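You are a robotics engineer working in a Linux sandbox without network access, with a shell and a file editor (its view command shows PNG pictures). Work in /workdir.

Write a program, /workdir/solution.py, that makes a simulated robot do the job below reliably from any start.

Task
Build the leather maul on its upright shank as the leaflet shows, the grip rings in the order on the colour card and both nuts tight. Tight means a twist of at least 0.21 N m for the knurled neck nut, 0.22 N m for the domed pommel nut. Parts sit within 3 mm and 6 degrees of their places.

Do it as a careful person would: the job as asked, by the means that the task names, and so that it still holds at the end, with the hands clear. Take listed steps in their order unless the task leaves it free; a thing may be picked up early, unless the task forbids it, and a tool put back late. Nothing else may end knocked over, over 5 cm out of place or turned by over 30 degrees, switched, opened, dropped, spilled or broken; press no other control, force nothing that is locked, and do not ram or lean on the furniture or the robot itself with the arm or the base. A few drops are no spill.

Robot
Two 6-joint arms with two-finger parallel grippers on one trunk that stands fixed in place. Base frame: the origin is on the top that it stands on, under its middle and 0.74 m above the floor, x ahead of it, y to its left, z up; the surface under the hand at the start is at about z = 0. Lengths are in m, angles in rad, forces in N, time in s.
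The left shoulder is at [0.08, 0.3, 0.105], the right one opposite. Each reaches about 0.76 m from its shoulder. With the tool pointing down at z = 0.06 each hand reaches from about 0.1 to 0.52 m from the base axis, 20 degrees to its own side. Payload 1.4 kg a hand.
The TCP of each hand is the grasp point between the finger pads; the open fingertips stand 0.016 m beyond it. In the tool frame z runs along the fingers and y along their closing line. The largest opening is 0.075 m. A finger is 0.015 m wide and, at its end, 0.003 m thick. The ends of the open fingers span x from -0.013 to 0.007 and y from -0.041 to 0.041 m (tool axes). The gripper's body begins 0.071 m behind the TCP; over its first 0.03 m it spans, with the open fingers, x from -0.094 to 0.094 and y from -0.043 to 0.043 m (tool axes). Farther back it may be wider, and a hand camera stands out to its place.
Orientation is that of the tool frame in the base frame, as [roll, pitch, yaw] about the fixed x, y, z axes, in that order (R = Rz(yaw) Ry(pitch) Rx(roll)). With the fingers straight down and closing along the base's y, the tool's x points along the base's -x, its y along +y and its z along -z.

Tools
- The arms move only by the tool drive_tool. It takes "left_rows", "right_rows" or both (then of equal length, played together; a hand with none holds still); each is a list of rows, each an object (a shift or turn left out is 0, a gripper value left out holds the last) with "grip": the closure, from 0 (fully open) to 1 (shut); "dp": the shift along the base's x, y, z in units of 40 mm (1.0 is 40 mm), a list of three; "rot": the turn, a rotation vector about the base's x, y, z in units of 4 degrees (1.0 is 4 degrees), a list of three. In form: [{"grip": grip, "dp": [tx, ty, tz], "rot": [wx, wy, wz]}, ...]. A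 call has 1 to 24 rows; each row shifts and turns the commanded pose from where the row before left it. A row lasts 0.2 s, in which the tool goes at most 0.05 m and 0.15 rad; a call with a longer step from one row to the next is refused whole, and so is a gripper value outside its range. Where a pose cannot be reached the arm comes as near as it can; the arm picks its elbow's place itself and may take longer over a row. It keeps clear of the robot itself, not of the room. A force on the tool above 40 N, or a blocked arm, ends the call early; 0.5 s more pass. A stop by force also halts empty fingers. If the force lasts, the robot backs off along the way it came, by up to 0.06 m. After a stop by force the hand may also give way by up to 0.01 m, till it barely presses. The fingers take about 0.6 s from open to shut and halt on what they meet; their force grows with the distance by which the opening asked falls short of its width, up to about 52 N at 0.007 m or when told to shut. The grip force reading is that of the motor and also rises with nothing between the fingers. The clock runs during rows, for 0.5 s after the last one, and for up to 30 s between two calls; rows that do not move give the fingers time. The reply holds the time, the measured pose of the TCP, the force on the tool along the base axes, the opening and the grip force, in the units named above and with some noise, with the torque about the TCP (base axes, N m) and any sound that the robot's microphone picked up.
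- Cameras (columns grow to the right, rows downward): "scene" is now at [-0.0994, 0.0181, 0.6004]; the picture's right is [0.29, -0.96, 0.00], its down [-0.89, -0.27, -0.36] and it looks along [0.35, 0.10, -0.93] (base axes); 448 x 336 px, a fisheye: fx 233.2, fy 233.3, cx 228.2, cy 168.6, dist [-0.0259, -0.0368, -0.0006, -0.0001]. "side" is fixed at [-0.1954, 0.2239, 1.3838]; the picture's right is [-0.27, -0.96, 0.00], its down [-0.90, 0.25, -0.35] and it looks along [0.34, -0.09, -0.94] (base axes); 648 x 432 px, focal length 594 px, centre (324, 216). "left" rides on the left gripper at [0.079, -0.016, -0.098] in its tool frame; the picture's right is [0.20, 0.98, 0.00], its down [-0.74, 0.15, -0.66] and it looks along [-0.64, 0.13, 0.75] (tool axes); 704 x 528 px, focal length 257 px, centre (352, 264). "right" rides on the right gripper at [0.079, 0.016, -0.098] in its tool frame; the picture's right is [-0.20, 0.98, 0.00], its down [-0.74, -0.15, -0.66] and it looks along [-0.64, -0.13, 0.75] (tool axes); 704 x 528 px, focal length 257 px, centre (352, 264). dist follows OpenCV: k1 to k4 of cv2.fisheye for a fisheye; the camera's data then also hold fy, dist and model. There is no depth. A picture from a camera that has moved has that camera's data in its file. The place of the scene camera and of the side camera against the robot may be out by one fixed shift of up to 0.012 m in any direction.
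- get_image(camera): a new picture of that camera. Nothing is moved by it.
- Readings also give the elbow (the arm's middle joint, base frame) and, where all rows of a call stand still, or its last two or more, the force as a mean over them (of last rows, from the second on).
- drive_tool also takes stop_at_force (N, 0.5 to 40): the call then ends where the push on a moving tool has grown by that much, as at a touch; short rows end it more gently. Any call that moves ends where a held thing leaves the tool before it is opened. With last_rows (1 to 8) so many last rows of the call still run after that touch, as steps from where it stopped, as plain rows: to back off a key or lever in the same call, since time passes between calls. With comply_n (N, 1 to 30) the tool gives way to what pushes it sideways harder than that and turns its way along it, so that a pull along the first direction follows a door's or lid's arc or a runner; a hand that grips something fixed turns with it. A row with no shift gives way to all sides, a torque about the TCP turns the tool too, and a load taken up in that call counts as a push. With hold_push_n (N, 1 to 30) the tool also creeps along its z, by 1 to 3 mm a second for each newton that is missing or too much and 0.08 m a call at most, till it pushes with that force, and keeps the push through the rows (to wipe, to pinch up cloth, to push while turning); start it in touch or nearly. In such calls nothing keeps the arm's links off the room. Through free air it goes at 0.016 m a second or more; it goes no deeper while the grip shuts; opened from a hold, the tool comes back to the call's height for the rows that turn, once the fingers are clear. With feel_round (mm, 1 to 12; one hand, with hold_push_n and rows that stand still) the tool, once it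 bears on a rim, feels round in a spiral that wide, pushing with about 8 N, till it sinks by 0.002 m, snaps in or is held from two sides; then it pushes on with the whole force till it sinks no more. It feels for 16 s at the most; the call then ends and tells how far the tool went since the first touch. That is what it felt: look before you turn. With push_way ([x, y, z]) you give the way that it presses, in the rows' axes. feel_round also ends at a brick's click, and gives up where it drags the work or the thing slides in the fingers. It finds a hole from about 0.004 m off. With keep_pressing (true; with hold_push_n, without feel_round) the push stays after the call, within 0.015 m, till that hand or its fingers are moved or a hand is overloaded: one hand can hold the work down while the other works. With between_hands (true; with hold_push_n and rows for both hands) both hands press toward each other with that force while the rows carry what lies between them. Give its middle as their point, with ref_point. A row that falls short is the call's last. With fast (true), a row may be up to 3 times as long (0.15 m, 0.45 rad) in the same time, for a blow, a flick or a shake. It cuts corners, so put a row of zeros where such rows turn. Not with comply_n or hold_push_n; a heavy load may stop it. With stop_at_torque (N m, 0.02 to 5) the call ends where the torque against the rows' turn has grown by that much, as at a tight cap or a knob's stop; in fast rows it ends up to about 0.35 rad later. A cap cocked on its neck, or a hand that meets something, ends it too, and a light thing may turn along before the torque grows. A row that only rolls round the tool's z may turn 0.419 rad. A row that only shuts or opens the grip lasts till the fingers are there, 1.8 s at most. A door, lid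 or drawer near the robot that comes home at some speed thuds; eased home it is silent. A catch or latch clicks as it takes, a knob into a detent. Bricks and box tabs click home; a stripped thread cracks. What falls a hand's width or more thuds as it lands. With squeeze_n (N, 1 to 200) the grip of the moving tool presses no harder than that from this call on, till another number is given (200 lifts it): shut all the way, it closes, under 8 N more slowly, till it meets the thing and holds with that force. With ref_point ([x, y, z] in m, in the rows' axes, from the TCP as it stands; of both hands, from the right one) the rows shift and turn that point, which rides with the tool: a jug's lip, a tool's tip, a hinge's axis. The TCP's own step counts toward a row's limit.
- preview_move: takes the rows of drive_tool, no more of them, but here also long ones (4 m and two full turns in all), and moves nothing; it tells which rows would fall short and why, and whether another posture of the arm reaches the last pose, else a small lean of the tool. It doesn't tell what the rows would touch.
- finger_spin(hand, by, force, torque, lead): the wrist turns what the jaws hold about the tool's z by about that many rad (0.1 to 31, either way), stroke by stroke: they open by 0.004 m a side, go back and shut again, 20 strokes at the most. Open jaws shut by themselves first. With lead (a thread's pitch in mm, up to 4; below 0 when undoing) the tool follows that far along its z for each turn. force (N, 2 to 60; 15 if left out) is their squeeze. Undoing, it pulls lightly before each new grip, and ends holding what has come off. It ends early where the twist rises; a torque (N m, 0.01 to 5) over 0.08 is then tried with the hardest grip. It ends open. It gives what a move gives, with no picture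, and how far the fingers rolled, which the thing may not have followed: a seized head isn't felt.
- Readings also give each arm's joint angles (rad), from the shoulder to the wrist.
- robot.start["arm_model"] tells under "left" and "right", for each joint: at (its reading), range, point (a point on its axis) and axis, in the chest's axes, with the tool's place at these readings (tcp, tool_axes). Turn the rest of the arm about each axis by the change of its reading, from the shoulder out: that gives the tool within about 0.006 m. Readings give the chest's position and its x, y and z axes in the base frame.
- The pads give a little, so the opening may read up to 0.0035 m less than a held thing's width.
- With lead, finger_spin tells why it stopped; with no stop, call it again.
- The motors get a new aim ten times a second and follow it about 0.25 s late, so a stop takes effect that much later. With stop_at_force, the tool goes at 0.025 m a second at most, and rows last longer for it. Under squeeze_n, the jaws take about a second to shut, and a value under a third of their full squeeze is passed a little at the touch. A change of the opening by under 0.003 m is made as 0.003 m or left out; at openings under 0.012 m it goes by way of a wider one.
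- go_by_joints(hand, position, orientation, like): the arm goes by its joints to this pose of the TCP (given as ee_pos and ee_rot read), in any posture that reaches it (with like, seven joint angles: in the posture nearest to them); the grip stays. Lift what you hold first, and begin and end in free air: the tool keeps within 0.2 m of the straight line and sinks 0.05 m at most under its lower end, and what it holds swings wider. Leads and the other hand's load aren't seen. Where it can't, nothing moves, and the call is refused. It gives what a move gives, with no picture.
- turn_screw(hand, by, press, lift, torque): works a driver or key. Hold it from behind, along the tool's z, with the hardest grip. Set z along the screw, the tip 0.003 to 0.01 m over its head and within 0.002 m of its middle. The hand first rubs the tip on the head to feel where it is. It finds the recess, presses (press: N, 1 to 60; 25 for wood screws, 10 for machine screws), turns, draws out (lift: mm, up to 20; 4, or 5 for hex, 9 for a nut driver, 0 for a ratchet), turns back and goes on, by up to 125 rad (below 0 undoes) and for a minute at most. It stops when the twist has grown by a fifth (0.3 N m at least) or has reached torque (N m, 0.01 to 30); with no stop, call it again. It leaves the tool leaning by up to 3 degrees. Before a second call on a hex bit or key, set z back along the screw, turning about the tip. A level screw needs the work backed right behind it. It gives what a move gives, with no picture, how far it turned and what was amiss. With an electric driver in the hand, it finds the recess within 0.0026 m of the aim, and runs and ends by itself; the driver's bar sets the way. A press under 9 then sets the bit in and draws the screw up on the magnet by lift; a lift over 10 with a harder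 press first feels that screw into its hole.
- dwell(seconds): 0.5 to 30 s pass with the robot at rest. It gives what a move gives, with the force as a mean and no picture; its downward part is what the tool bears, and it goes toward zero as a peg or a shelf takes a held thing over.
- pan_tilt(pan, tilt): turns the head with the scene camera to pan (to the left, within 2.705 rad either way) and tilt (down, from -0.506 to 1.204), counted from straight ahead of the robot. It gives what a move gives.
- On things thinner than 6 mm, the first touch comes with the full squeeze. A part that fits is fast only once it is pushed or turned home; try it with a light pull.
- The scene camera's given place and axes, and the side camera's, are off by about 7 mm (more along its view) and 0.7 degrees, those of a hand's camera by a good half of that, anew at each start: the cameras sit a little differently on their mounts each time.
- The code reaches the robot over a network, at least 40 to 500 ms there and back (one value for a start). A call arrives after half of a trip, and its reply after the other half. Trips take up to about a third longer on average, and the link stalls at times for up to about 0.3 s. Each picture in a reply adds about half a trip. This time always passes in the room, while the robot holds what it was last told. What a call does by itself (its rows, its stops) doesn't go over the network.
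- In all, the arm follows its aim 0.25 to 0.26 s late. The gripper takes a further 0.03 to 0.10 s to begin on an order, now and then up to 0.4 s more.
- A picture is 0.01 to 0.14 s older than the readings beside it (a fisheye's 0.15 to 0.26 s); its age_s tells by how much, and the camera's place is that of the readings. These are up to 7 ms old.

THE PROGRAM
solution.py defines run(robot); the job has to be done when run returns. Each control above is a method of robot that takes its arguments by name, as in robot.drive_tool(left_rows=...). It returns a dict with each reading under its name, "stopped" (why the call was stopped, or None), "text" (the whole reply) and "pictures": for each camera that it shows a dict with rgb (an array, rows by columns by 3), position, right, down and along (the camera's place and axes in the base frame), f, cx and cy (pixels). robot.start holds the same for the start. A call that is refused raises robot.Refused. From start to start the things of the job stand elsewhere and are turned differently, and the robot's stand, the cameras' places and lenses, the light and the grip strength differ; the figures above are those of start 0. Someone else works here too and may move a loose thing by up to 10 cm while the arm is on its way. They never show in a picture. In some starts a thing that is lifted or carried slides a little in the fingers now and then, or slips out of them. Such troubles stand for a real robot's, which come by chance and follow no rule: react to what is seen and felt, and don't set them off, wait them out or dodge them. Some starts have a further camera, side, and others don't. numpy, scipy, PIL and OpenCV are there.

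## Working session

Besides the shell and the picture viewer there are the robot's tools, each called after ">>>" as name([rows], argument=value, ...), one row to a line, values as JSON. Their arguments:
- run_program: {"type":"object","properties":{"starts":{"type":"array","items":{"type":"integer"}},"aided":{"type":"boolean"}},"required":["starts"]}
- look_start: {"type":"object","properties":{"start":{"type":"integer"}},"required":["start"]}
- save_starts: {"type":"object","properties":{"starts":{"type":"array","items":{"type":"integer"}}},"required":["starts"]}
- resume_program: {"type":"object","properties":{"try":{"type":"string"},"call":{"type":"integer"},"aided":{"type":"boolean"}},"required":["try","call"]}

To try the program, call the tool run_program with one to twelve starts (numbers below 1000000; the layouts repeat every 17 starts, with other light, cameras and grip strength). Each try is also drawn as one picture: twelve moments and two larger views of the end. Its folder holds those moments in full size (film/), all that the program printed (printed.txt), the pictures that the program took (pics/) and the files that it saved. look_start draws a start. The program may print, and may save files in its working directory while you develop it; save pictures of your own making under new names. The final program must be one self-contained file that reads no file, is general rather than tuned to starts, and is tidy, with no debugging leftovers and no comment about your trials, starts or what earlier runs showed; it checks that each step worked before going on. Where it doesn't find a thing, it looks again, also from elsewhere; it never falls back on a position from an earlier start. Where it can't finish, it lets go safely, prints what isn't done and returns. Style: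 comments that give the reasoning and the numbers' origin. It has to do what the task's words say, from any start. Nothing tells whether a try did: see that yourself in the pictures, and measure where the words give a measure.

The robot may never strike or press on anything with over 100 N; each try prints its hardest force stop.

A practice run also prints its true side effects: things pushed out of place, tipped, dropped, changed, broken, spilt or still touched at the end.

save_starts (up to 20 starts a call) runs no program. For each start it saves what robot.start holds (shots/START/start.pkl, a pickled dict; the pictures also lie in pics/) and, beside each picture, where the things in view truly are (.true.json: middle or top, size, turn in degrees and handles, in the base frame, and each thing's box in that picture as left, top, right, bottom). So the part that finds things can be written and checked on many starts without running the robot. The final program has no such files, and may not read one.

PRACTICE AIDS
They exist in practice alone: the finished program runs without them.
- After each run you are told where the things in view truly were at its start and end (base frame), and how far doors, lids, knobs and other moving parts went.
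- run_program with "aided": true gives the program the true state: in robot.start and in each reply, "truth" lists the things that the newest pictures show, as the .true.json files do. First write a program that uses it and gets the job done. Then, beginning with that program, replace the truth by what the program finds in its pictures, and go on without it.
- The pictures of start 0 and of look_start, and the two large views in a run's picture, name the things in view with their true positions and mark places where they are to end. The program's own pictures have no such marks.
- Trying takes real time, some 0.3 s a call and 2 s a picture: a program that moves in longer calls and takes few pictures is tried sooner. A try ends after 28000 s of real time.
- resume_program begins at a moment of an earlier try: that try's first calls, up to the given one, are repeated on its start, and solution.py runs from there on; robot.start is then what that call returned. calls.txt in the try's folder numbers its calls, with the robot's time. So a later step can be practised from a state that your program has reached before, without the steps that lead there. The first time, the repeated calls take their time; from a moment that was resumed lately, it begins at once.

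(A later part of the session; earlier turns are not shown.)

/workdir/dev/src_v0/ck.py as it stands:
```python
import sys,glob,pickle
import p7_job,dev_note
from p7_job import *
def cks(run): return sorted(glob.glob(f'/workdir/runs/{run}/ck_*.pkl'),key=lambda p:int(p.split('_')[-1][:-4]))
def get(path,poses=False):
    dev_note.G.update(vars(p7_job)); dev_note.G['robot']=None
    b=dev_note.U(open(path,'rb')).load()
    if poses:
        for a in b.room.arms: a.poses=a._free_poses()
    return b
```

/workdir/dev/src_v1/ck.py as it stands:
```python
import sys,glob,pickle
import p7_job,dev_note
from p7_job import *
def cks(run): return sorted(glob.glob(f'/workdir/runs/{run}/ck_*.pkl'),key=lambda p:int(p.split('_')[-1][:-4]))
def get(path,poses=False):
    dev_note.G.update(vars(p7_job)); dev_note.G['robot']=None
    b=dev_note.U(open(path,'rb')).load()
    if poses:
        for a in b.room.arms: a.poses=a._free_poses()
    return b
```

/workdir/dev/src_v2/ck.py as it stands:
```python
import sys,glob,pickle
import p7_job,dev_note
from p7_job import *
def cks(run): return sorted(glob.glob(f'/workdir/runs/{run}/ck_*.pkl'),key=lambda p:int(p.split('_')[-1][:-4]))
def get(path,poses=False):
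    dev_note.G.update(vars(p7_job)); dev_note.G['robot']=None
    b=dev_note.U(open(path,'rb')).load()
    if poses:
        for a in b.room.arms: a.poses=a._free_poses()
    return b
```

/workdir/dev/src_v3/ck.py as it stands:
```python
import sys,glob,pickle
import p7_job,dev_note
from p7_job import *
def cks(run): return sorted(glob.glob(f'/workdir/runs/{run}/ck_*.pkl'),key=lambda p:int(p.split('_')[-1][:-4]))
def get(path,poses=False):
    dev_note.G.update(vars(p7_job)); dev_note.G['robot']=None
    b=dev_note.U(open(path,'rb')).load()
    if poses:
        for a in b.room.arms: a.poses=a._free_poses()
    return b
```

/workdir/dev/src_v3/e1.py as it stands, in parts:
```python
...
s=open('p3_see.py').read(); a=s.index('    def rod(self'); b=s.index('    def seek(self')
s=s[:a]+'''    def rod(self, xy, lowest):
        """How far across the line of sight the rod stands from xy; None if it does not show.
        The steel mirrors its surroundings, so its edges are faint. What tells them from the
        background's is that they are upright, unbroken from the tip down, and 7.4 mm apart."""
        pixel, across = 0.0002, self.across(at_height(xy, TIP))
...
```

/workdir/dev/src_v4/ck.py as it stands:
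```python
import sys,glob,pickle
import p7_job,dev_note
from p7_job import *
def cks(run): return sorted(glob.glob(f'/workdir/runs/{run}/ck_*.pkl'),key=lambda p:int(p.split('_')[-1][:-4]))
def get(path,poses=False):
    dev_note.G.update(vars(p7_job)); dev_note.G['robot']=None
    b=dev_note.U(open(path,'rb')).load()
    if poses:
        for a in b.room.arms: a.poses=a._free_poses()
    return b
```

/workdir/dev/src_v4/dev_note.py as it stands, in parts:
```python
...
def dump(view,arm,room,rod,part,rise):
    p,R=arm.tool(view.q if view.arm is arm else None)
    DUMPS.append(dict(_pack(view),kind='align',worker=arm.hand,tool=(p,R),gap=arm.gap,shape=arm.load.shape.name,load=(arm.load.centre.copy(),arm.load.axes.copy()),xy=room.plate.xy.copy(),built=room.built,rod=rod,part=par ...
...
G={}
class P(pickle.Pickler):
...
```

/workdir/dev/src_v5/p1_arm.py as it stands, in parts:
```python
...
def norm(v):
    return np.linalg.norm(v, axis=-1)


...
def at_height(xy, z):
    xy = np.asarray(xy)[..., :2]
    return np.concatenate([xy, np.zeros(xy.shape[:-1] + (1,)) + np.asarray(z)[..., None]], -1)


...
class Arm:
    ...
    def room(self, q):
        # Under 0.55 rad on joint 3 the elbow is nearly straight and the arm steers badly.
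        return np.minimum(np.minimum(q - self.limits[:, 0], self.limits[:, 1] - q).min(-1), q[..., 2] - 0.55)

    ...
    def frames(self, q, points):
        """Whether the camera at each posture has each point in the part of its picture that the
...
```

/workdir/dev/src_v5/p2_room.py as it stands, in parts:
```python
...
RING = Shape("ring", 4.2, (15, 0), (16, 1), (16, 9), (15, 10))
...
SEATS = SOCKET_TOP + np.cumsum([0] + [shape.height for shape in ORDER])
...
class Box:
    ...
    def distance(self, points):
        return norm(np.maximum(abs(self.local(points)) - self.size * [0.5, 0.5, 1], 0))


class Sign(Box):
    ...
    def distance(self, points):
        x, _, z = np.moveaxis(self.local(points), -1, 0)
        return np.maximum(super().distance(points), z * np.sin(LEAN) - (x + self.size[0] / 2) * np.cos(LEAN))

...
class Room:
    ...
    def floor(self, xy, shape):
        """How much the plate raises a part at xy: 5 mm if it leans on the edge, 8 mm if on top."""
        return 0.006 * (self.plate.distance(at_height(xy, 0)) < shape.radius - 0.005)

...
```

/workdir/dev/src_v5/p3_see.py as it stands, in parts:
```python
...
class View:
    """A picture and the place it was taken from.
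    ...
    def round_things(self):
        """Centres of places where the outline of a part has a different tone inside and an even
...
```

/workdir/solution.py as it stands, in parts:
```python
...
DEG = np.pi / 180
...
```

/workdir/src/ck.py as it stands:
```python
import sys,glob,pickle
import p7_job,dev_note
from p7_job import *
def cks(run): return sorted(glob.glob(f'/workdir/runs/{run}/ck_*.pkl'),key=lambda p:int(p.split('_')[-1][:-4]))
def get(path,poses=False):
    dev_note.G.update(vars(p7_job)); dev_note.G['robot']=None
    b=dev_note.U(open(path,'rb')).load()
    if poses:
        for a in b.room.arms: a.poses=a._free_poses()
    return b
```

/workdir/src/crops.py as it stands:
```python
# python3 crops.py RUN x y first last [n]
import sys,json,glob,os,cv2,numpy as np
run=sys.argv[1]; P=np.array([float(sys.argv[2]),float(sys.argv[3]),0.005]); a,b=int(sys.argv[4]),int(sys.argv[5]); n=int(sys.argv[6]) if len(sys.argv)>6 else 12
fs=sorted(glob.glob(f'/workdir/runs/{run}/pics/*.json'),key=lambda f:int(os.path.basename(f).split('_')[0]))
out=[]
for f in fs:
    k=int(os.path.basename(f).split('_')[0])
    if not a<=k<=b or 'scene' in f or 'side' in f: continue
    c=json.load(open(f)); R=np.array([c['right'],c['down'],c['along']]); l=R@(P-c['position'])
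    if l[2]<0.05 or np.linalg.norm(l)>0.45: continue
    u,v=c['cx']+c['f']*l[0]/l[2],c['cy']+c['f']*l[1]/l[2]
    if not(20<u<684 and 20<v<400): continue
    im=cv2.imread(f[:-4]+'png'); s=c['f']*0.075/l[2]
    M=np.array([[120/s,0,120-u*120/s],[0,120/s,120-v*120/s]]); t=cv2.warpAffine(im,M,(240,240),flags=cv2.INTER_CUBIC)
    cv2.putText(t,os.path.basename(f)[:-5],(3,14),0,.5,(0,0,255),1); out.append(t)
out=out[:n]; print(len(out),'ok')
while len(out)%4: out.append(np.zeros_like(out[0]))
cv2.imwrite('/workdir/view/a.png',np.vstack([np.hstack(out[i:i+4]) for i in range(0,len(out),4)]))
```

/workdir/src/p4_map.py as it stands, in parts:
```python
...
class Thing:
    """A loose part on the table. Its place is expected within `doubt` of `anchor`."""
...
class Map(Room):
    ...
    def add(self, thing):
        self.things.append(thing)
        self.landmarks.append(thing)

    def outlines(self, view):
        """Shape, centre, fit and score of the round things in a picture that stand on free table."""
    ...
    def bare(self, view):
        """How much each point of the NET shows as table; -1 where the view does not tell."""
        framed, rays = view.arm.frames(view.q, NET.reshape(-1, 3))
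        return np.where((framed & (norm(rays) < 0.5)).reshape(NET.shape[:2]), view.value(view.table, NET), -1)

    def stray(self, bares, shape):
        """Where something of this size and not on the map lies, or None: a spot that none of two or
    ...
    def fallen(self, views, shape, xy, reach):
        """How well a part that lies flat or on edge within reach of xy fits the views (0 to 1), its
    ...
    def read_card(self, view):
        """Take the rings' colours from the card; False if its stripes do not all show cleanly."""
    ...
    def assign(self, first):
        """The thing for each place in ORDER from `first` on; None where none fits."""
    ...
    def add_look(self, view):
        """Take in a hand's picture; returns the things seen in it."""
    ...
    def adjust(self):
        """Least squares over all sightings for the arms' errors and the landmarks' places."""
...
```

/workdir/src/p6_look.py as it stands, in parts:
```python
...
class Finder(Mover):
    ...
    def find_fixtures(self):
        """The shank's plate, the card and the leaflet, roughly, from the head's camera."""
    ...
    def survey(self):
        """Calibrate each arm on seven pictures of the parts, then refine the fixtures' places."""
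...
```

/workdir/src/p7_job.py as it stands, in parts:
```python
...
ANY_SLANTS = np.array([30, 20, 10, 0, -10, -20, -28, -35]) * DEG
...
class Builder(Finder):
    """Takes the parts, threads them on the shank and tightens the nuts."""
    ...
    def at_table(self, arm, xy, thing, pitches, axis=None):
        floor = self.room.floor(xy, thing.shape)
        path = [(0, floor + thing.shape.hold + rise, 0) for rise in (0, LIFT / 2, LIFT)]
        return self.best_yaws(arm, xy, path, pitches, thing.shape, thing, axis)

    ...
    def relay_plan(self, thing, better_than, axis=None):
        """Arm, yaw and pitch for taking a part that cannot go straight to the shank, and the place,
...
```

View /workdir/view/a.png

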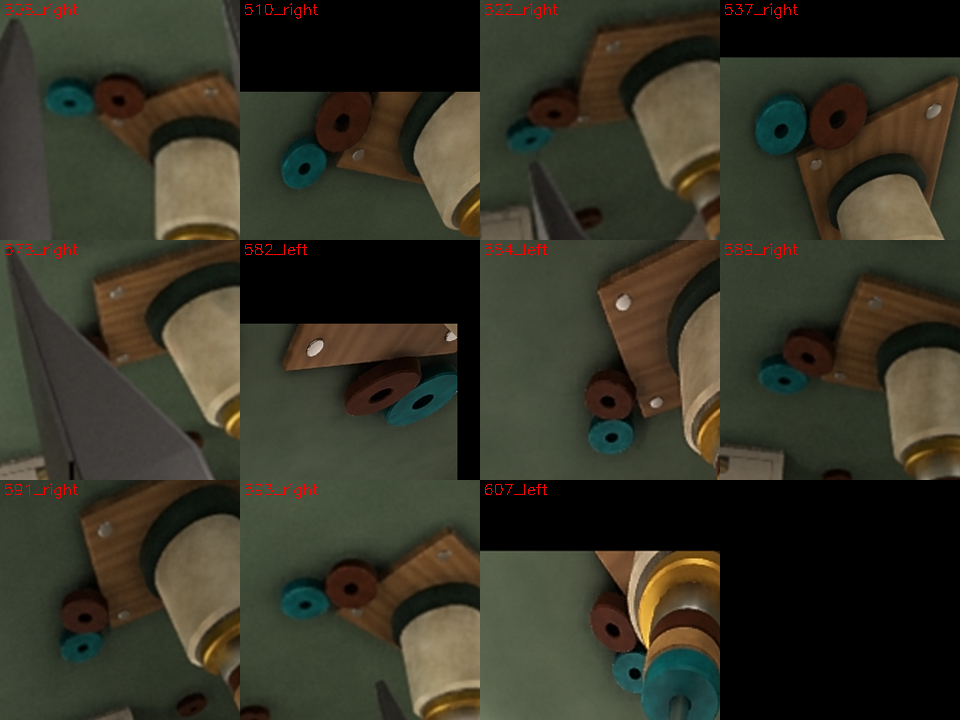

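```bash
cd /workdir/src; sed -n 1,272p p3_see.py
```

```text
from p2_room import *  # build


# ---------------------------------------------------------------------------- pictures

def contrast(a, b):
    """Difference of two tones. Brightness counts half, since shadows and glare change it too."""
    d = a - b
    return norm(d - 0.5 * d.mean(-1, keepdims=True))


def chroma(tone):
    return tone - tone.mean(-1, keepdims=True)


def sample(image, uv):
    """The image's values at an array of places. OpenCV wants them as a block of short rows."""
    count = uv.size // 2
    block = np.zeros((count // 1024 + 1, 1024, 2), np.float32)
    block.reshape(-1, 2)[:count] = uv.reshape(-1, 2)
    values = cv2.remap(image, block, None, cv2.INTER_LINEAR, borderMode=cv2.BORDER_REPLICATE)
    return values.reshape(-1, *image.shape[2:])[:count].reshape(uv.shape[:-1] + image.shape[2:])


class View:
    """A picture and the place it was taken from.

    Tones are logarithms of the pixel values, so their differences do not depend on the
    light's strength or the camera's colour cast. `table` tells how much each pixel has the
    table's colour, which is taken from this picture, starting from the guess given.
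    """

    def __init__(self, picture, arm=None, table_colour=None):
        self.tone = np.log(cv2.GaussianBlur(picture["rgb"].astype(np.float32), (0, 0), 0.7) + 8)
        self.size = np.array(self.tone.shape[1::-1])
        self.f = np.array([picture["f"], picture.get("fy", picture["f"])])
        self.centre = np.array([picture["cx"], picture["cy"]]) - 0.5
        self.fisheye = picture.get("dist")
        self.p, self.R = picture_pose(picture)
        self.arm = arm
        if arm:
            R = self.R @ arm.eye_axes.T
            self.q = arm.ik(self.p - R @ arm.eye, R)[0]
            self.p, self.R = arm.camera(self.q)
        self._find_table(table_colour)

    def _find_table(self, colour):
        colours = chroma(self.tone)
        if colour is None:
            ahead = at_height(grid(np.linspace(0.1, 0.4, 30), np.linspace(-0.25, 0.25, 50)), 0)
            colour = np.median(sample(colours, self.project(ahead)), 0)
        some = colours[::4, ::4].reshape(-1, 3)
        for width in (0.10, 0.07, 0.05):
            near = norm(some - colour) < width
            colour = np.median(some[near], 0) if near.sum() > 50 else colour
        # Glare pales the table to about half of its colour; deep shade strengthens it a little.
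        share = np.clip(colours @ colour / (colour @ colour + 1e-6), 0.55, 1.3)
        self.table = np.exp(-0.5 * (norm(colours - share[..., None] * colour) / 0.045) ** 2).astype(np.float32)
        self.table_colour = colour
        # Paper has no more colour than warm light gives it, and is not much darker than the table even in shade.
        level = self.tone.mean(-1)
        level -= np.average(level, weights=self.table ** 4 + 1e-9)
        self.paper = (1 - self.table) * np.exp(-(norm(colours) / 0.32) ** 4) * np.clip(2 + 4 * level, 0, 1)
        self.paper = self.paper.astype(np.float32)

    def project(self, points):
        d = (points - self.p) @ self.R
        if self.fisheye is None:
            return self.centre + self.f * d[..., :2] / np.maximum(d[..., 2:], 1e-3)
        angle = np.arctan2(norm(d[..., :2]), d[..., 2])[..., None]
        bent = angle * np.polyval([*self.fisheye[::-1], 1], np.minimum(angle, 1.1) ** 2)
        return self.centre + self.f * unit(d[..., :2]) * bent

    def shows(self, uv, border=2):
        inside = ((uv > border) & (uv < self.size - 1 - border)).all(-1)
        # A fisheye's picture is black beyond 0.92 focal lengths from its middle.
        return inside if self.fisheye is None else inside & (norm((uv - self.centre) / self.f) < 0.92)

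    def outline(self, points, count=48):
        """Evenly spread places on the outline of a convex body: in space, in the picture, and
        the outward normals in the picture."""
        uv = self.project(points)
        hull = cv2.convexHull(uv.astype(np.float32), returnPoints=False)[:, 0]
        hull = np.r_[hull, hull[0]]
        way = np.r_[0, np.cumsum(norm(np.diff(uv[hull], axis=0)))]
        stations = (np.arange(count) + 0.5) / count * way[-1]
        rim = np.stack([np.interp(stations, way, column) for column in points[hull].T], 1)
        uv = self.project(rim)
        normals = unit(np.roll(uv, -1, 0) - np.roll(uv, 1, 0))[:, ::-1] * [1, -1]
        return rim, uv, normals * np.sign(((uv - uv.mean(0)) * normals).sum())

    def edges(self, uv, normals, reach):
        """Offset (px) and strength of the best edge within reach along each normal. Edges with
        table on their outer side come first, which passes over a part's inner rim."""
        steps = np.arange(-reach - 1.5, reach + 1.6, 0.25)
        places = uv[:, None] + steps[:, None] * normals[:, None]
        profile = sample(self.tone, places)
        strength, steps = contrast(profile[:, 8:], profile[:, :-8]), steps[4:-4]
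        outside = sample(self.table, places[:, 4:-4] + 3 * normals[:, None])
        peaks = strength >= np.maximum(np.roll(strength, 1, 1), np.roll(strength, -1, 1))
        merit = np.sqrt(strength) * peaks * (0.3 + outside) * (1 - 0.3 * (steps / reach) ** 2)
        best = np.argmax(merit[:, 2:-2], 1) + 2
        before, peak, after = (strength[np.arange(len(uv)), best + k] for k in (-2, 0, 2))
        between = 0.25 * (before - after) / np.minimum(before - 2 * peak + after, -1e-6)
        return steps[best] + between.clip(-0.5, 0.5), peak

    def fit(self, shape, centre, reach=0.005):
        """Move an upright part until its outline lies on edges. Returns its centre and the share
        of the outline that found an edge."""
        centre = np.array(centre)
        for narrowing in (1, 0.5, 0.3):
            pixels = max(self.f[0] / max((centre - self.p) @ self.R[:, 2], 0.05) * reach * narrowing, 1.5)
            rim, uv, normals = self.outline(shape.points + centre)
            offsets, strength = self.edges(uv, normals, pixels)
            slopes = ((self.project(rim + 1e-4 * np.eye(3)[:, None]) - uv) * normals).sum(-1).T / 1e-4
            weight = trust = np.minimum(strength / 0.12, 1) * self.shows(uv)
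            for _ in range(5):
                move = np.linalg.solve((slopes.T * weight) @ slopes + 100 * np.eye(3), (slopes.T * weight) @ offsets)
                miss = offsets - slopes @ move
                weight = trust / (1 + (miss / (0.4 * pixels)) ** 2) ** 2
            centre += move
        return centre, np.mean(trust * np.exp(-0.5 * (miss / 0.6) ** 2))

    def bore(self, top):
        """Middle and radius of the dark bore near `top` in a part's top face; the radius is 0
        if no round dark spot is there."""
        spots = at_height(grid(*[np.linspace(-0.014, 0.014, 41)] * 2), 0)
        r = norm(spots)
        face = sample(self.tone, self.project(top + spots)).mean(-1).reshape(41, 41)
        dip = cv2.GaussianBlur(face, (0, 0), 7) - cv2.GaussianBlur(face, (0, 0), 3.5)
        top = top + spots[np.argmax(np.where(r < 0.007, dip.ravel(), -1))]
        for _ in range(3):
            light = np.exp(sample(self.tone, self.project(top + spots))).mean(-1)
            dark = (1 - light / np.median(light[(r > 0.0095) & (r < 0.013)]))[r < 0.009]
            depth = max(np.percentile(dark, 97), 0.01)
            share = np.clip((dark / depth - 0.3) / 0.4, 1e-6, 1)
            top = top + share @ spots[r < 0.009] / share.sum()
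        radius = 0.009 * np.sqrt(share.mean())
        # Of all spots of one area, a disc lies closest round its middle.
        scatter = np.sqrt(2 * share @ r[r < 0.009] ** 2 / share.sum()) / radius
        return top, radius * (depth > 0.35 and scatter < 1.07 and 0.003 < radius < 0.0075)

    def finger_ray(self, side):
        """Direction (camera axes) in which the first corner of a finger is seen, or None."""
        p, R = self.arm.tool(self.q)
        corners = p + self.arm.finger(side) @ R.T
        _, uv, normals = self.outline(corners, 80)
        tip = self.project(corners[0])
        uv, normals = (each[norm(uv - tip) < 24] for each in (uv, normals))
        shifts = grid(*[np.arange(-26.0, 27)] * 2)
        inner, outer = (sample(self.tone, shifts[:, None] + uv + k * normals) for k in (-2, 2))
        # The finger is even in tone, and darker than nearly all that lies behind it.
        score = (np.tanh(contrast(inner, outer) / 0.15) * np.sign((outer - inner).mean(-1))).mean(1)
        score -= np.tanh(inner.mean(-1).std(1))
        shift = shifts[np.argmax(score)]
        for reach in (3, 2):
            shift = shift + np.linalg.lstsq(normals, self.edges(uv + shift, normals, reach)[0].clip(-1.5, 1.5))[0]
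        return unit(np.r_[(tip + shift - self.centre) / self.f, 1]) if score.max() > 0.75 else None

    def round_things(self):
        """Centres of places where the outline of a part has a different tone inside and an even
        table all round outside, best first."""
        pixel, corner = 0.002, np.array([-0.15, -0.85])
        table = at_height(corner + np.stack(np.meshgrid(np.arange(520), np.arange(850)), -1) * pixel, 0)
        from_above = sample(np.dstack([self.tone, self.table]), self.project(table))
        from_above = cv2.GaussianBlur(from_above, (0, 0), 1)
        places = table[::2, :440:2]
        rays = places - self.p
        # Flatter than 22 degrees a part is too few pixels deep to be placed well.
        usable = self.shows(self.project(places)) & (norm(rays) < self.p[2] / np.sin(22 * DEG))
        around = np.linspace(0, 2 * np.pi, 12, endpoint=False)
        outward = np.c_[np.cos(around), np.sin(around)][:, None]
        found = []
        for shape in (RING, WIDE_WASHER, HEAD):
            rim = rays[usable][:, :2] + shape.radius * outward
            # The outline is the top rim on the far side and the bottom rim on the near side.
            z = np.where((rim * outward).sum(-1) > 0, shape.height, 0)
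            rim = self.p[:2] + rim * (self.p[2] / np.maximum(self.p[2] - z, 0.005))[..., None] - corner
            inner, outer = (sample(from_above, (rim + side * outward) / pixel) for side in (-0.005, 0.005))
            parted = np.tanh(contrast(inner[..., :3], outer[..., :3]) / 0.2) * np.sqrt(outer[..., 3])
            parted = np.maximum(parted, outer[..., 3] - inner[..., 3])
            uneven = np.tanh(contrast(outer[..., :3], np.roll(outer[..., :3], 1, 0)) / 0.3)
            score = np.zeros(usable.shape)
            score[usable] = (parted - 0.4 * uneven).mean(0)
            score = cv2.GaussianBlur(score, (0, 0), 0.6)
            peaks = (score > 0.35) & (score == maximum_filter(score, 7))
            found += [(s, shape, at_height(place, shape.middle)) for s, place in zip(score[peaks], places[peaks])]
        return sorted(found, key=lambda item: -item[0])

    def colour_of(self, shape, centre):
        """Colour of a part: its chroma against the table's, and its brightness against the
        table around it. Neither depends on the camera or the light."""
        uv = self.outline(shape.points + centre, 32)[1]
        middle = uv.mean(0)
        inside = sample(self.tone, middle + (uv - middle) * np.linspace(0.45, 0.85, 5)[:, None, None]).reshape(-1, 3)
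        around = middle + (uv - middle) * np.array([1.6, 2.0])[:, None, None]
        level = np.average(sample(self.tone, around).mean(-1), weights=sample(self.table, around) + 1e-6)
        # Sheen only ever pales a colour, so the more colourful half of the pixels is the truer.
        strength = norm(chroma(inside))
        tone = np.median(inside[strength >= np.median(strength)], 0)
        return chroma(tone) - self.table_colour + tone.mean() - level

    def across(self, point):
        """The level direction square to the line of sight."""
        return unit(np.cross(point - self.p, UP))

    def rod(self, xy, lowest):
        """How far across the line of sight the rod stands from xy; None if it does not show.
        The steel mirrors its surroundings, so its edges are faint. What tells them from the
        background's is that they are upright, unbroken from the tip down, and 7.4 mm apart."""
        pixel, across = 0.0002, self.across(at_height(xy, TIP))
        heights, offsets = np.arange(TIP - 0.002, lowest, -2 * pixel), np.arange(-0.02, 0.02, pixel)
        points = at_height(xy, 0) + heights[:, None, None] * UP + offsets[:, None] * across
        step = norm(points[0, 0] - self.p) / self.f[0]
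        sideways, upward = (contrast(*(cv2.blur(sample(self.tone, self.project(points + k * step * way)), (1, 11))
                                       for k in (-1, 1))) for way in (across, UP))
        edge = np.exp(np.log(np.maximum(sideways - upward, 0) + 0.01).mean(0))
        half = round(0.0037 / pixel)
        sides = np.sqrt(np.roll(edge, half) * np.roll(edge, -half))
        between = np.convolve(edge, np.ones(2 * half + 9), "same")
        best = np.argmax(sides * between ** 2 * (abs(offsets) < 0.012))
        note('      rod clarity', sides[best])  # dev
        return offsets[best] if sides[best] > 0.04 else None

    def stack_ends(self, shape, centre, rises):
        """For each rise over `centre`, how well the stack seems to end in such a part there:
        its top and both its sides lie on edges, and the sides do not go on above it."""
        across = self.across(centre)
        rim, _, normals = self.outline(centre + shape.points, 128)
        facing_up = normals @ unit(self.project(centre + 0.001 * UP) - self.project(centre))
        side = (rim - centre) @ across
        shifts = grid(np.arange(-0.006, 0.0061, 0.0005), rises) @ [across, UP]
        uv = self.project(rim + shifts[:, None])
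        steps = [contrast(*(sample(self.tone, uv + k * normals) for k in (-width, width))) for width in (1.2, 3)]
        edges = (np.tanh(np.minimum(*steps) / 0.2) * self.shows(uv)).reshape(-1, len(rises), len(rim))
        top, left, right = (edges[..., part].mean(-1) for part in (
            (facing_up > 0.5) & (abs(side) > 0.006), *((abs(facing_up) < 0.5) & (k * side > 0) for k in (-1, 1))))
        sides = np.sqrt(left * right)
        above = np.minimum(np.searchsorted(rises, rises + min(shape.height, 0.012)), len(rises) - 1)
        return (np.sqrt(top * sides) - 0.5 * sides[:, above]).max(0)

    def seek(self, points, shifts, cover):
        """For each shift in space, how well the outline of a body lies on edges (0 to 1), leaving
        out what lies behind the body `cover`."""
        rim, uv, normals = self.outline(points, 96)
        hull = cv2.convexHull(self.project(cover).astype(np.float32))
        free = self.shows(uv) & [cv2.pointPolygonTest(hull, tuple(place), True) < -2 for place in uv]
        uv = self.project(rim[free] + shifts[:, None])
        inner, outer = (sample(self.tone, uv + k * normals[free]) for k in (-1.2, 1.2))
        return np.tanh(contrast(inner, outer) / 0.25).sum(1) / max(free.sum(), 20)

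    def stands_out(self, points, shifts, slack):
        """For each shift in space, how well the outline of a body, give or take `slack`, parts one
        colour that is not the table's from what is around it (0 to 1)."""
        rim, _, normals = self.outline(points, 24)
        uv = self.project(rim + shifts[:, None])
        step = normals * np.maximum(slack * self.f[0] / norm(rim[0] + shifts - self.p), 1.2)[:, None, None]
        inner, outer = (sample(self.tone, uv + k * step) for k in (-1, 1))
        even = np.exp(-(norm(chroma(inner - inner.mean(1, keepdims=True))) / 0.3) ** 2)
        score = np.tanh(contrast(inner, outer) / 0.25) * (1 - sample(self.table, uv - step)) * even
        # A corner of the plate has such an outline too, but not on all sides.
        sectors = np.sort(score.reshape(len(shifts), 8, -1).mean(2))
        return np.sqrt(sectors[:, :2].mean(1) * score.mean(1))

    def value(self, layer, points):
        uv = self.project(points)
        return sample(layer, uv) * self.shows(uv)


# A template is a list of groups of point pairs, in a box's own axes: a function that gives the
# worth of a pair in a view, the pairs' inner points and their outer points.
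```

>>> save_starts(starts=[194,188,187])

```text
shots/194: start.pkl, pics/000_scene.true.json, pics/000_right.true.json, pics/000_left.true.json, pics/000_side.true.json
shots/188: start.pkl, pics/000_scene.true.json, pics/000_right.true.json, pics/000_left.true.json, pics/000_side.true.json
shots/187: start.pkl, pics/000_scene.true.json, pics/000_right.true.json, pics/000_left.true.json, pics/000_side.true.json
```

```bash
cd /workdir/src; sed -n 272,333p p3_see.py; ls /workdir/runs/046_start194/pics | sort -n | head -30 | tr '\n' ' '; awk '$4=="get_image"{n++} END{print n}' ../runs/046_start194/calls.txt; ls ../dev | head -40
```

```text
def paper_on_table(view, inner, outer):
    return view.value(view.paper, inner) * view.value(view.table, outer)


def paper_edge(view, inner, outer):
    step = contrast(sample(view.tone, view.project(inner)), sample(view.tone, view.project(outer)))
    return view.value(view.paper, inner) * np.maximum(view.value(view.table, outer), 0.7 * np.tanh(step / 0.2))


def print_on_paper(view, inner, outer):
    step = contrast(sample(view.tone, view.project(inner)), sample(view.tone, view.project(outer)))
    return np.tanh(step / 0.4) * view.value(view.paper, outer)


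def board_on_table(view, inner, outer):
    unlike = [norm(chroma(sample(view.tone, view.project(points))) - view.table_colour) for points in (inner, outer)]
    return np.clip((unlike[0] - unlike[1]) / 0.3, 0, 1) * view.shows(view.project(outer))


def sign_template(size, slack):
    sign = Sign((0, 0), 0, size)
    half, length = size[1] / 2, (size[2] - 0.002) / np.cos(LEAN)
    across, up = np.linspace(-0.85, 0.85, 6) * half, np.linspace(0.015, 0.12, 6)
    groups = [(paper_on_table, sign.face(across, 0.003 + slack), sign.face(across, 0) - [slack, 0, 0]),
              (paper_edge, sign.face(across, length - slack), sign.face(across, length + slack))]
    groups += [(paper_edge, sign.face(side * (half - slack), up), sign.face(side * (half + slack), up))
               for side in (-1, 1)]
    if size[1] == CARD_SIZE[1]:
        groups.append((print_on_paper, sign.face(STRIPE_MIDDLE, STRIPES), sign.face(0.07, STRIPES)))
    return groups


def stripes_template(slack):
    """The four borders of the card's block of stripes."""
    card, across = Sign((0, 0), 0, CARD_SIZE), STRIPE_MIDDLE + np.linspace(-0.025, 0.025, 6)
    groups = []
    for side, end in ((-1, STRIPES[0]), (1, STRIPES[-1])):
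        groups.append((print_on_paper, *(card.face(across, end + side * (0.005 + k * slack)) for k in (-1, 1))))
        groups.append((print_on_paper, *(card.face(STRIPE_MIDDLE + side * (0.032 + k * slack), STRIPES) for k in (-1, 1))))
    return groups


def plate_template(size, slack):
    groups = []
    for quarter in range(4):
        out, along = size[quarter % 2] / 2, np.linspace(-0.4, 0.4, 5) * size[1 - quarter % 2]
        inner, outer = (at_height(grid([out + side * slack], along), size[2] / 2) for side in (-1, 1))
        groups.append((board_on_table, inner @ turn(2, quarter * np.pi / 2).T, outer @ turn(2, quarter * np.pi / 2).T))
    return groups


def best_pose(views, template, poses):
    """The x, y, yaw among `poses` that fits the template best, and how well (0 to 1). Every
    group has to fit, but one that is hidden does not rule a pose out."""
    score = np.ones(len(poses))
    for worth, inner, outer in template:
        axes, origin = np.swapaxes(turn(2, poses[:, 2]), 1, 2), at_height(poses, 0)[:, None]
        score *= 0.1 + 0.9 * np.mean([worth(v, origin + inner @ axes, origin + outer @ axes).mean(1) for v in views], 0)
        kept = np.argsort(-score)[:max(len(poses) // 4, 3000)]
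        poses, score = poses[kept], score[kept]
    return poses[0], score[0] ** (1 / len(template))
000_left.json 000_left.png 000_right.json 000_right.png 000_scene.json 000_scene.png 000_side.json 000_side.png 011_scene.json 011_scene.png 014_left.json 014_left.png 018_left.json 018_left.png 022_left.json 022_left.png 024_left.json 024_left.png 027_left.json 027_left.png 031_left.json 031_left.png 035_left.json 035_left.png 043_right.json 043_right.png 045_right.json 045_right.png 048_right.json 048_right.png 513
__pycache__
base.py
brief.sh
cal1.py
cal2.py
cal3.py
cal_004.pkl
colours.pkl
devlib.py
exp1.py
exp10.py
exp11.py
exp2.py
exp3.py
exp4.py
exp5.py
exp6.py
exp7.py
exp8.py
exp9.py
fake.py
final_v0.py
final_v1.py
final_v5.py
fric.py
geo1.py
geo2.py
kin.py
mont.py
pics.py
probe.py
reach.py
show.py
src_v0
src_v1
src_v2
src_v3
src_v4
src_v5
stats.py
```

```bash
cd /workdir/src; export OMP_NUM_THREADS=1; cat > replay.py <<'E'
import sys,json,glob,os,pickle,cv2
from p7_job import *
import dev_note
def pics(run):
    out={}
    for f in glob.glob(f'/workdir/runs/{run}/pics/*.json'):
        k,c=os.path.basename(f)[:-5].split('_')[:2]
        if 'true' not in f and int(k): out[int(k)]=(c,f)
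    return dict(sorted(out.items()))
def load(f):
    c=json.load(open(f)); c['rgb']=cv2.imread(f[:-4]+'png')[...,::-1].copy(); return c
class Fake:
    def __init__(s,start): s.start=start
def rebuild(run,last):
    """map from the survey pictures (numbers up to last)"""
    start=pickle.load(open(f'/workdir/shots/{run.split("start")[1]}/start.pkl','rb'))
    b=Builder(Fake(start)); P=pics(run); room=b.room
    it=iter([f for k,(c,f) in P.items() if c=='scene'])
    b.overview=lambda pan=0,tilt=1: View(load(next(it)),None,room.table_colour)
    b.find_fixtures()
    seq={a:iter([f for k,(c,f) in P.items() if c==a.hand and k<=last]) for a in room.arms}
    def scan(arm,points,weights,used):
        f=next(seq[arm],None)
        if not f: return None
        p=load(f); v=View(p,arm,room.table_colour); used.append(v.q); room.add_look(v); return p,np.zeros(len(points))
    b.scan=scan; b.park=lambda a:True
    b.survey()
    for k,(c,f) in P.items():
        if k>last and c in('left','right') and room.read_card(View(load(f),room.arms[c=='right'],room.table_colour)): break
    del b.scan,b.park,b.overview
    room.things=[t for t in room.things if t.sightings]; room.assign(0); room.adjust()
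    return b
def views(b,run,a,z):
    return {k:View(load(f),b.room.arms[c=='right'],b.room.table_colour) for k,(c,f) in pics(run).items() if a<=k<=z and c in('left','right')}
def save(b,path):
    dev_note.G.update(vars(sys.modules['p7_job'])); b.robot=None
    for a in b.room.arms: a.poses=None
    with open(path,'wb') as f: dev_note.P(f).dump(b)
E
cat > t45.py <<'E'
from replay import *
dev_note.QUIET[0]=True
run='046_start194'
print([(k,c[0]) for k,(c,f) in pics(run).items()][:24])
b=rebuild(run,60)
print(b.room.plate.xy,b.room.plate.yaw,[t.xy.round(3).tolist() for t in b.room.things])
save(b,'/workdir/dev/b194.pkl')
print([(k,c[0]) for k,(c,f) in pics(run).items() if 480<k<640])
E
python3 t45.py 2>&1 | tail -8 | cut -c1-1200
```

```text
[(11, 's'), (14, 'l'), (18, 'l'), (22, 'l'), (24, 'l'), (27, 'l'), (31, 'l'), (35, 'l'), (43, 'r'), (45, 'r'), (48, 'r'), (50, 'r'), (53, 'r'), (55, 'r'), (59, 'r'), (65, 'l'), (70, 's'), (72, 'r'), (76, 'l'), (80, 'r'), (85, 'l'), (100, 'l'), (104, 'l'), (120, 'l')]
[0.33 0.01] -0.011111111111111112 [[0.231, -0.041], [0.112, -0.044], [0.224, -0.291], [0.184, -0.163], [0.223, 0.089], [0.382, -0.156], [0.39, -0.264], [0.374, -0.079], [0.286, 0.188], [0.309, 0.245], [0.347, 0.359], [0.155, 0.099], [0.347, -0.006], [0.536, 0.004]]
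[(481, 'r'), (494, 'r'), (496, 'r'), (501, 's'), (503, 'l'), (506, 'r'), (508, 'r'), (510, 'r'), (513, 'l'), (515, 'l'), (520, 'r'), (522, 'r'), (526, 's'), (529, 's'), (532, 's'), (534, 'r'), (537, 'r'), (540, 'l'), (543, 'r'), (546, 'r'), (551, 'l'), (553, 'l'), (555, 'l'), (559, 's'), (562, 's'), (565, 's'), (567, 'r'), (569, 'r'), (572, 'l'), (575, 'r'), (577, 'r'), (580, 'l'), (582, 'l'), (584, 'l'), (589, 'r'), (591, 'r'), (593, 'r'), (597, 'l'), (607, 'l'), (608, 'r'), (622, 'l'), (627, 's'), (630, 'r'), (633, 'r'), (636, 'r')]
```

```bash
cd /workdir/src; export OMP_NUM_THREADS=1; cat > t46.py <<'E'
from replay import *
from ck import get
run='046_start194'
b=get('/workdir/dev/b194.pkl'); room=b.room
for t in room.things: print(t.shape.name,t.xy.round(3),len(t.sightings),[s.shape.name[:2] for s in t.sightings])
keep=[[0.379,-0.074],[0.189,-0.16],[0.235,-0.038],[0.226,0.093],[0.116,-0.04]]
room.things=[t for t in room.things if min(norm(np.array(keep)-t.xy))<0.02]; room.built=SEATS[8]
V=views(b,run,494,593)
near=np.array([0.343,-0.069])
for k,v in V.items():
    rt=[(round(float(s),2),z.name[:2]) for s,z,p in v.round_things() if norm(p[:2]-near)<0.015]
    ol=[(sh.name[:2],round(f,2)) for sh,c,f,s in room.outlines(v) if norm(c[:2]-near)<0.02]
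    fr=v.arm.frames(v.q,at_height(near,0.009)[None])[0][0]
    if fr: print(k,round(norm(v.p-at_height(near,0)),2),rt,ol)
vs=[V[k] for k in (582,584,589,591,593)]
print(room.fallen(vs,RING,near,0.12)); print(room.fallen(vs,RING,room.plate.xy,0.12))
print(room.stray([room.bare(v) for k,v in V.items() if k<580],RING))
E
python3 t46.py 2>&1 | cut -c1-200
```

```text
ring [ 0.23 -0.04] 8 ['ri', 'ri', 'ri', 'ri', 'ri', 'ri', 'ri', 'ri']
pommel nut [ 0.11 -0.04] 6 ['ri', 'po', 'po', 'po', 'po', 'po']
neck nut [ 0.22 -0.29] 7 ['wi', 'ri', 'ri', 'ri', 'wi', 'ri', 'ri']
ring [ 0.18 -0.16] 6 ['ri', 'ri', 'ri', 'ri', 'ri', 'ri']
small washer [0.22 0.09] 8 ['ri', 'ri', 'ri', 'ri', 'ri', 'ri', 'ri', 'ri']
ring [ 0.38 -0.16] 11 ['ri', 'ri', 'ri', 'ri', 'ri', 'ri', 'ri', 'ri', 'ri', 'ri', 'ri']
ring [ 0.39 -0.26] 7 ['po', 'ri', 'ri', 'ri', 'ri', 'ri', 'ri']
ring [ 0.37 -0.08] 10 ['ri', 'ri', 'ri', 'ri', 'ri', 'ri', 'ri', 'ri', 'ri', 'ri']
ring [0.29 0.19] 8 ['ri', 'ri', 'ri', 'ri', 'ri', 'ri', 'ri', 'ri']
ring [0.31 0.24] 6 ['ri', 'ri', 'ri', 'ri', 'ri', 'ri']
ring [0.35 0.36] 3 ['ri', 'ri', 'ri']
wide washer [0.15 0.1 ] 6 ['wi', 'wi', 'wi', 'wi', 'wi', 'wi']
wide washer [ 0.35 -0.01] 1 ['wi']
ring [0.54 0.  ] 5 ['ri', 'he', 'ri', 'ri', 'ri']
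494 0.32 [] []
496 0.25 [] []
503 0.34 [] []
537 0.21 [] []
582 0.28 [] []
584 0.35 [] []
589 0.32 [] []
591 0.32 [] []
593 0.32 [] []
(np.float64(0.5147583437310352), array([ 0.35, -0.07,  0.01]), array([0., 0., 1.]))
(np.float64(0.5237307259516322), array([ 0.35, -0.07,  0.01]), array([0., 0., 1.]))
[0s #0] stray 0.908 [0.54 0.  ]
[0.54 0.  ]
```

```bash
cd /workdir/src; export OMP_NUM_THREADS=1; python3 crops.py 046_start194 0.54 0.0 494 580 4; cat > t47.py <<'E'
from replay import *
from ck import get
run='046_start194'
b=get('/workdir/dev/b194.pkl',poses=True); room=b.room
keep=[[0.379,-0.074],[0.189,-0.16],[0.235,-0.038],[0.226,0.093],[0.116,-0.04]]
room.things=[t for t in room.things if min(norm(np.array(keep)-t.xy))<0.02]; room.built=SEATS[8]
V=views(b,run,582,593)
s,c,ax=room.fallen(list(V.values()),RING,room.plate.xy,0.12)
np.set_printoptions(precision=3)
print(s,c,ax,room.plate.xy,room.plate.yaw,[t.xy for t in room.things])
th=Thing(c[:2],RING,0.04); room.add(th)
print(room.floor(th.xy,RING), room.plate.distance(at_height(th.xy,0)))
for arm in room.arms:
    y,m=b.at_table(arm,th.xy,th,ANY_SLANTS); print(arm.hand,y/DEG,m)
print(b.relay_plan(th,0.1))
E
python3 t47.py 2>&1 | cut -c1-250
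```

```text
4 ok
0.5237307259516322 [ 0.345 -0.066  0.007] [0. 0. 1.] [0.326 0.006] -0.011111111111111112 [array([ 0.231, -0.041]), array([ 0.112, -0.044]), array([ 0.184, -0.163]), array([0.223, 0.089]), array([ 0.374, -0.079])]
0.0 0.011784448833992212
left [  31.9 -115.1 -136.1 -136.1 -136.1 -136.1 -136.1 -136.1] [-0.816 -0.557 -0.52  -0.52  -0.52  -0.52  -0.52  -0.748]
right [109.35 102.35 -44.65 -37.65 -30.65 -37.65 -44.65 -44.65] [-0.384 -0.366 -0.495 -0.531 -0.544 -0.532 -0.52  -0.52 ]
None
```

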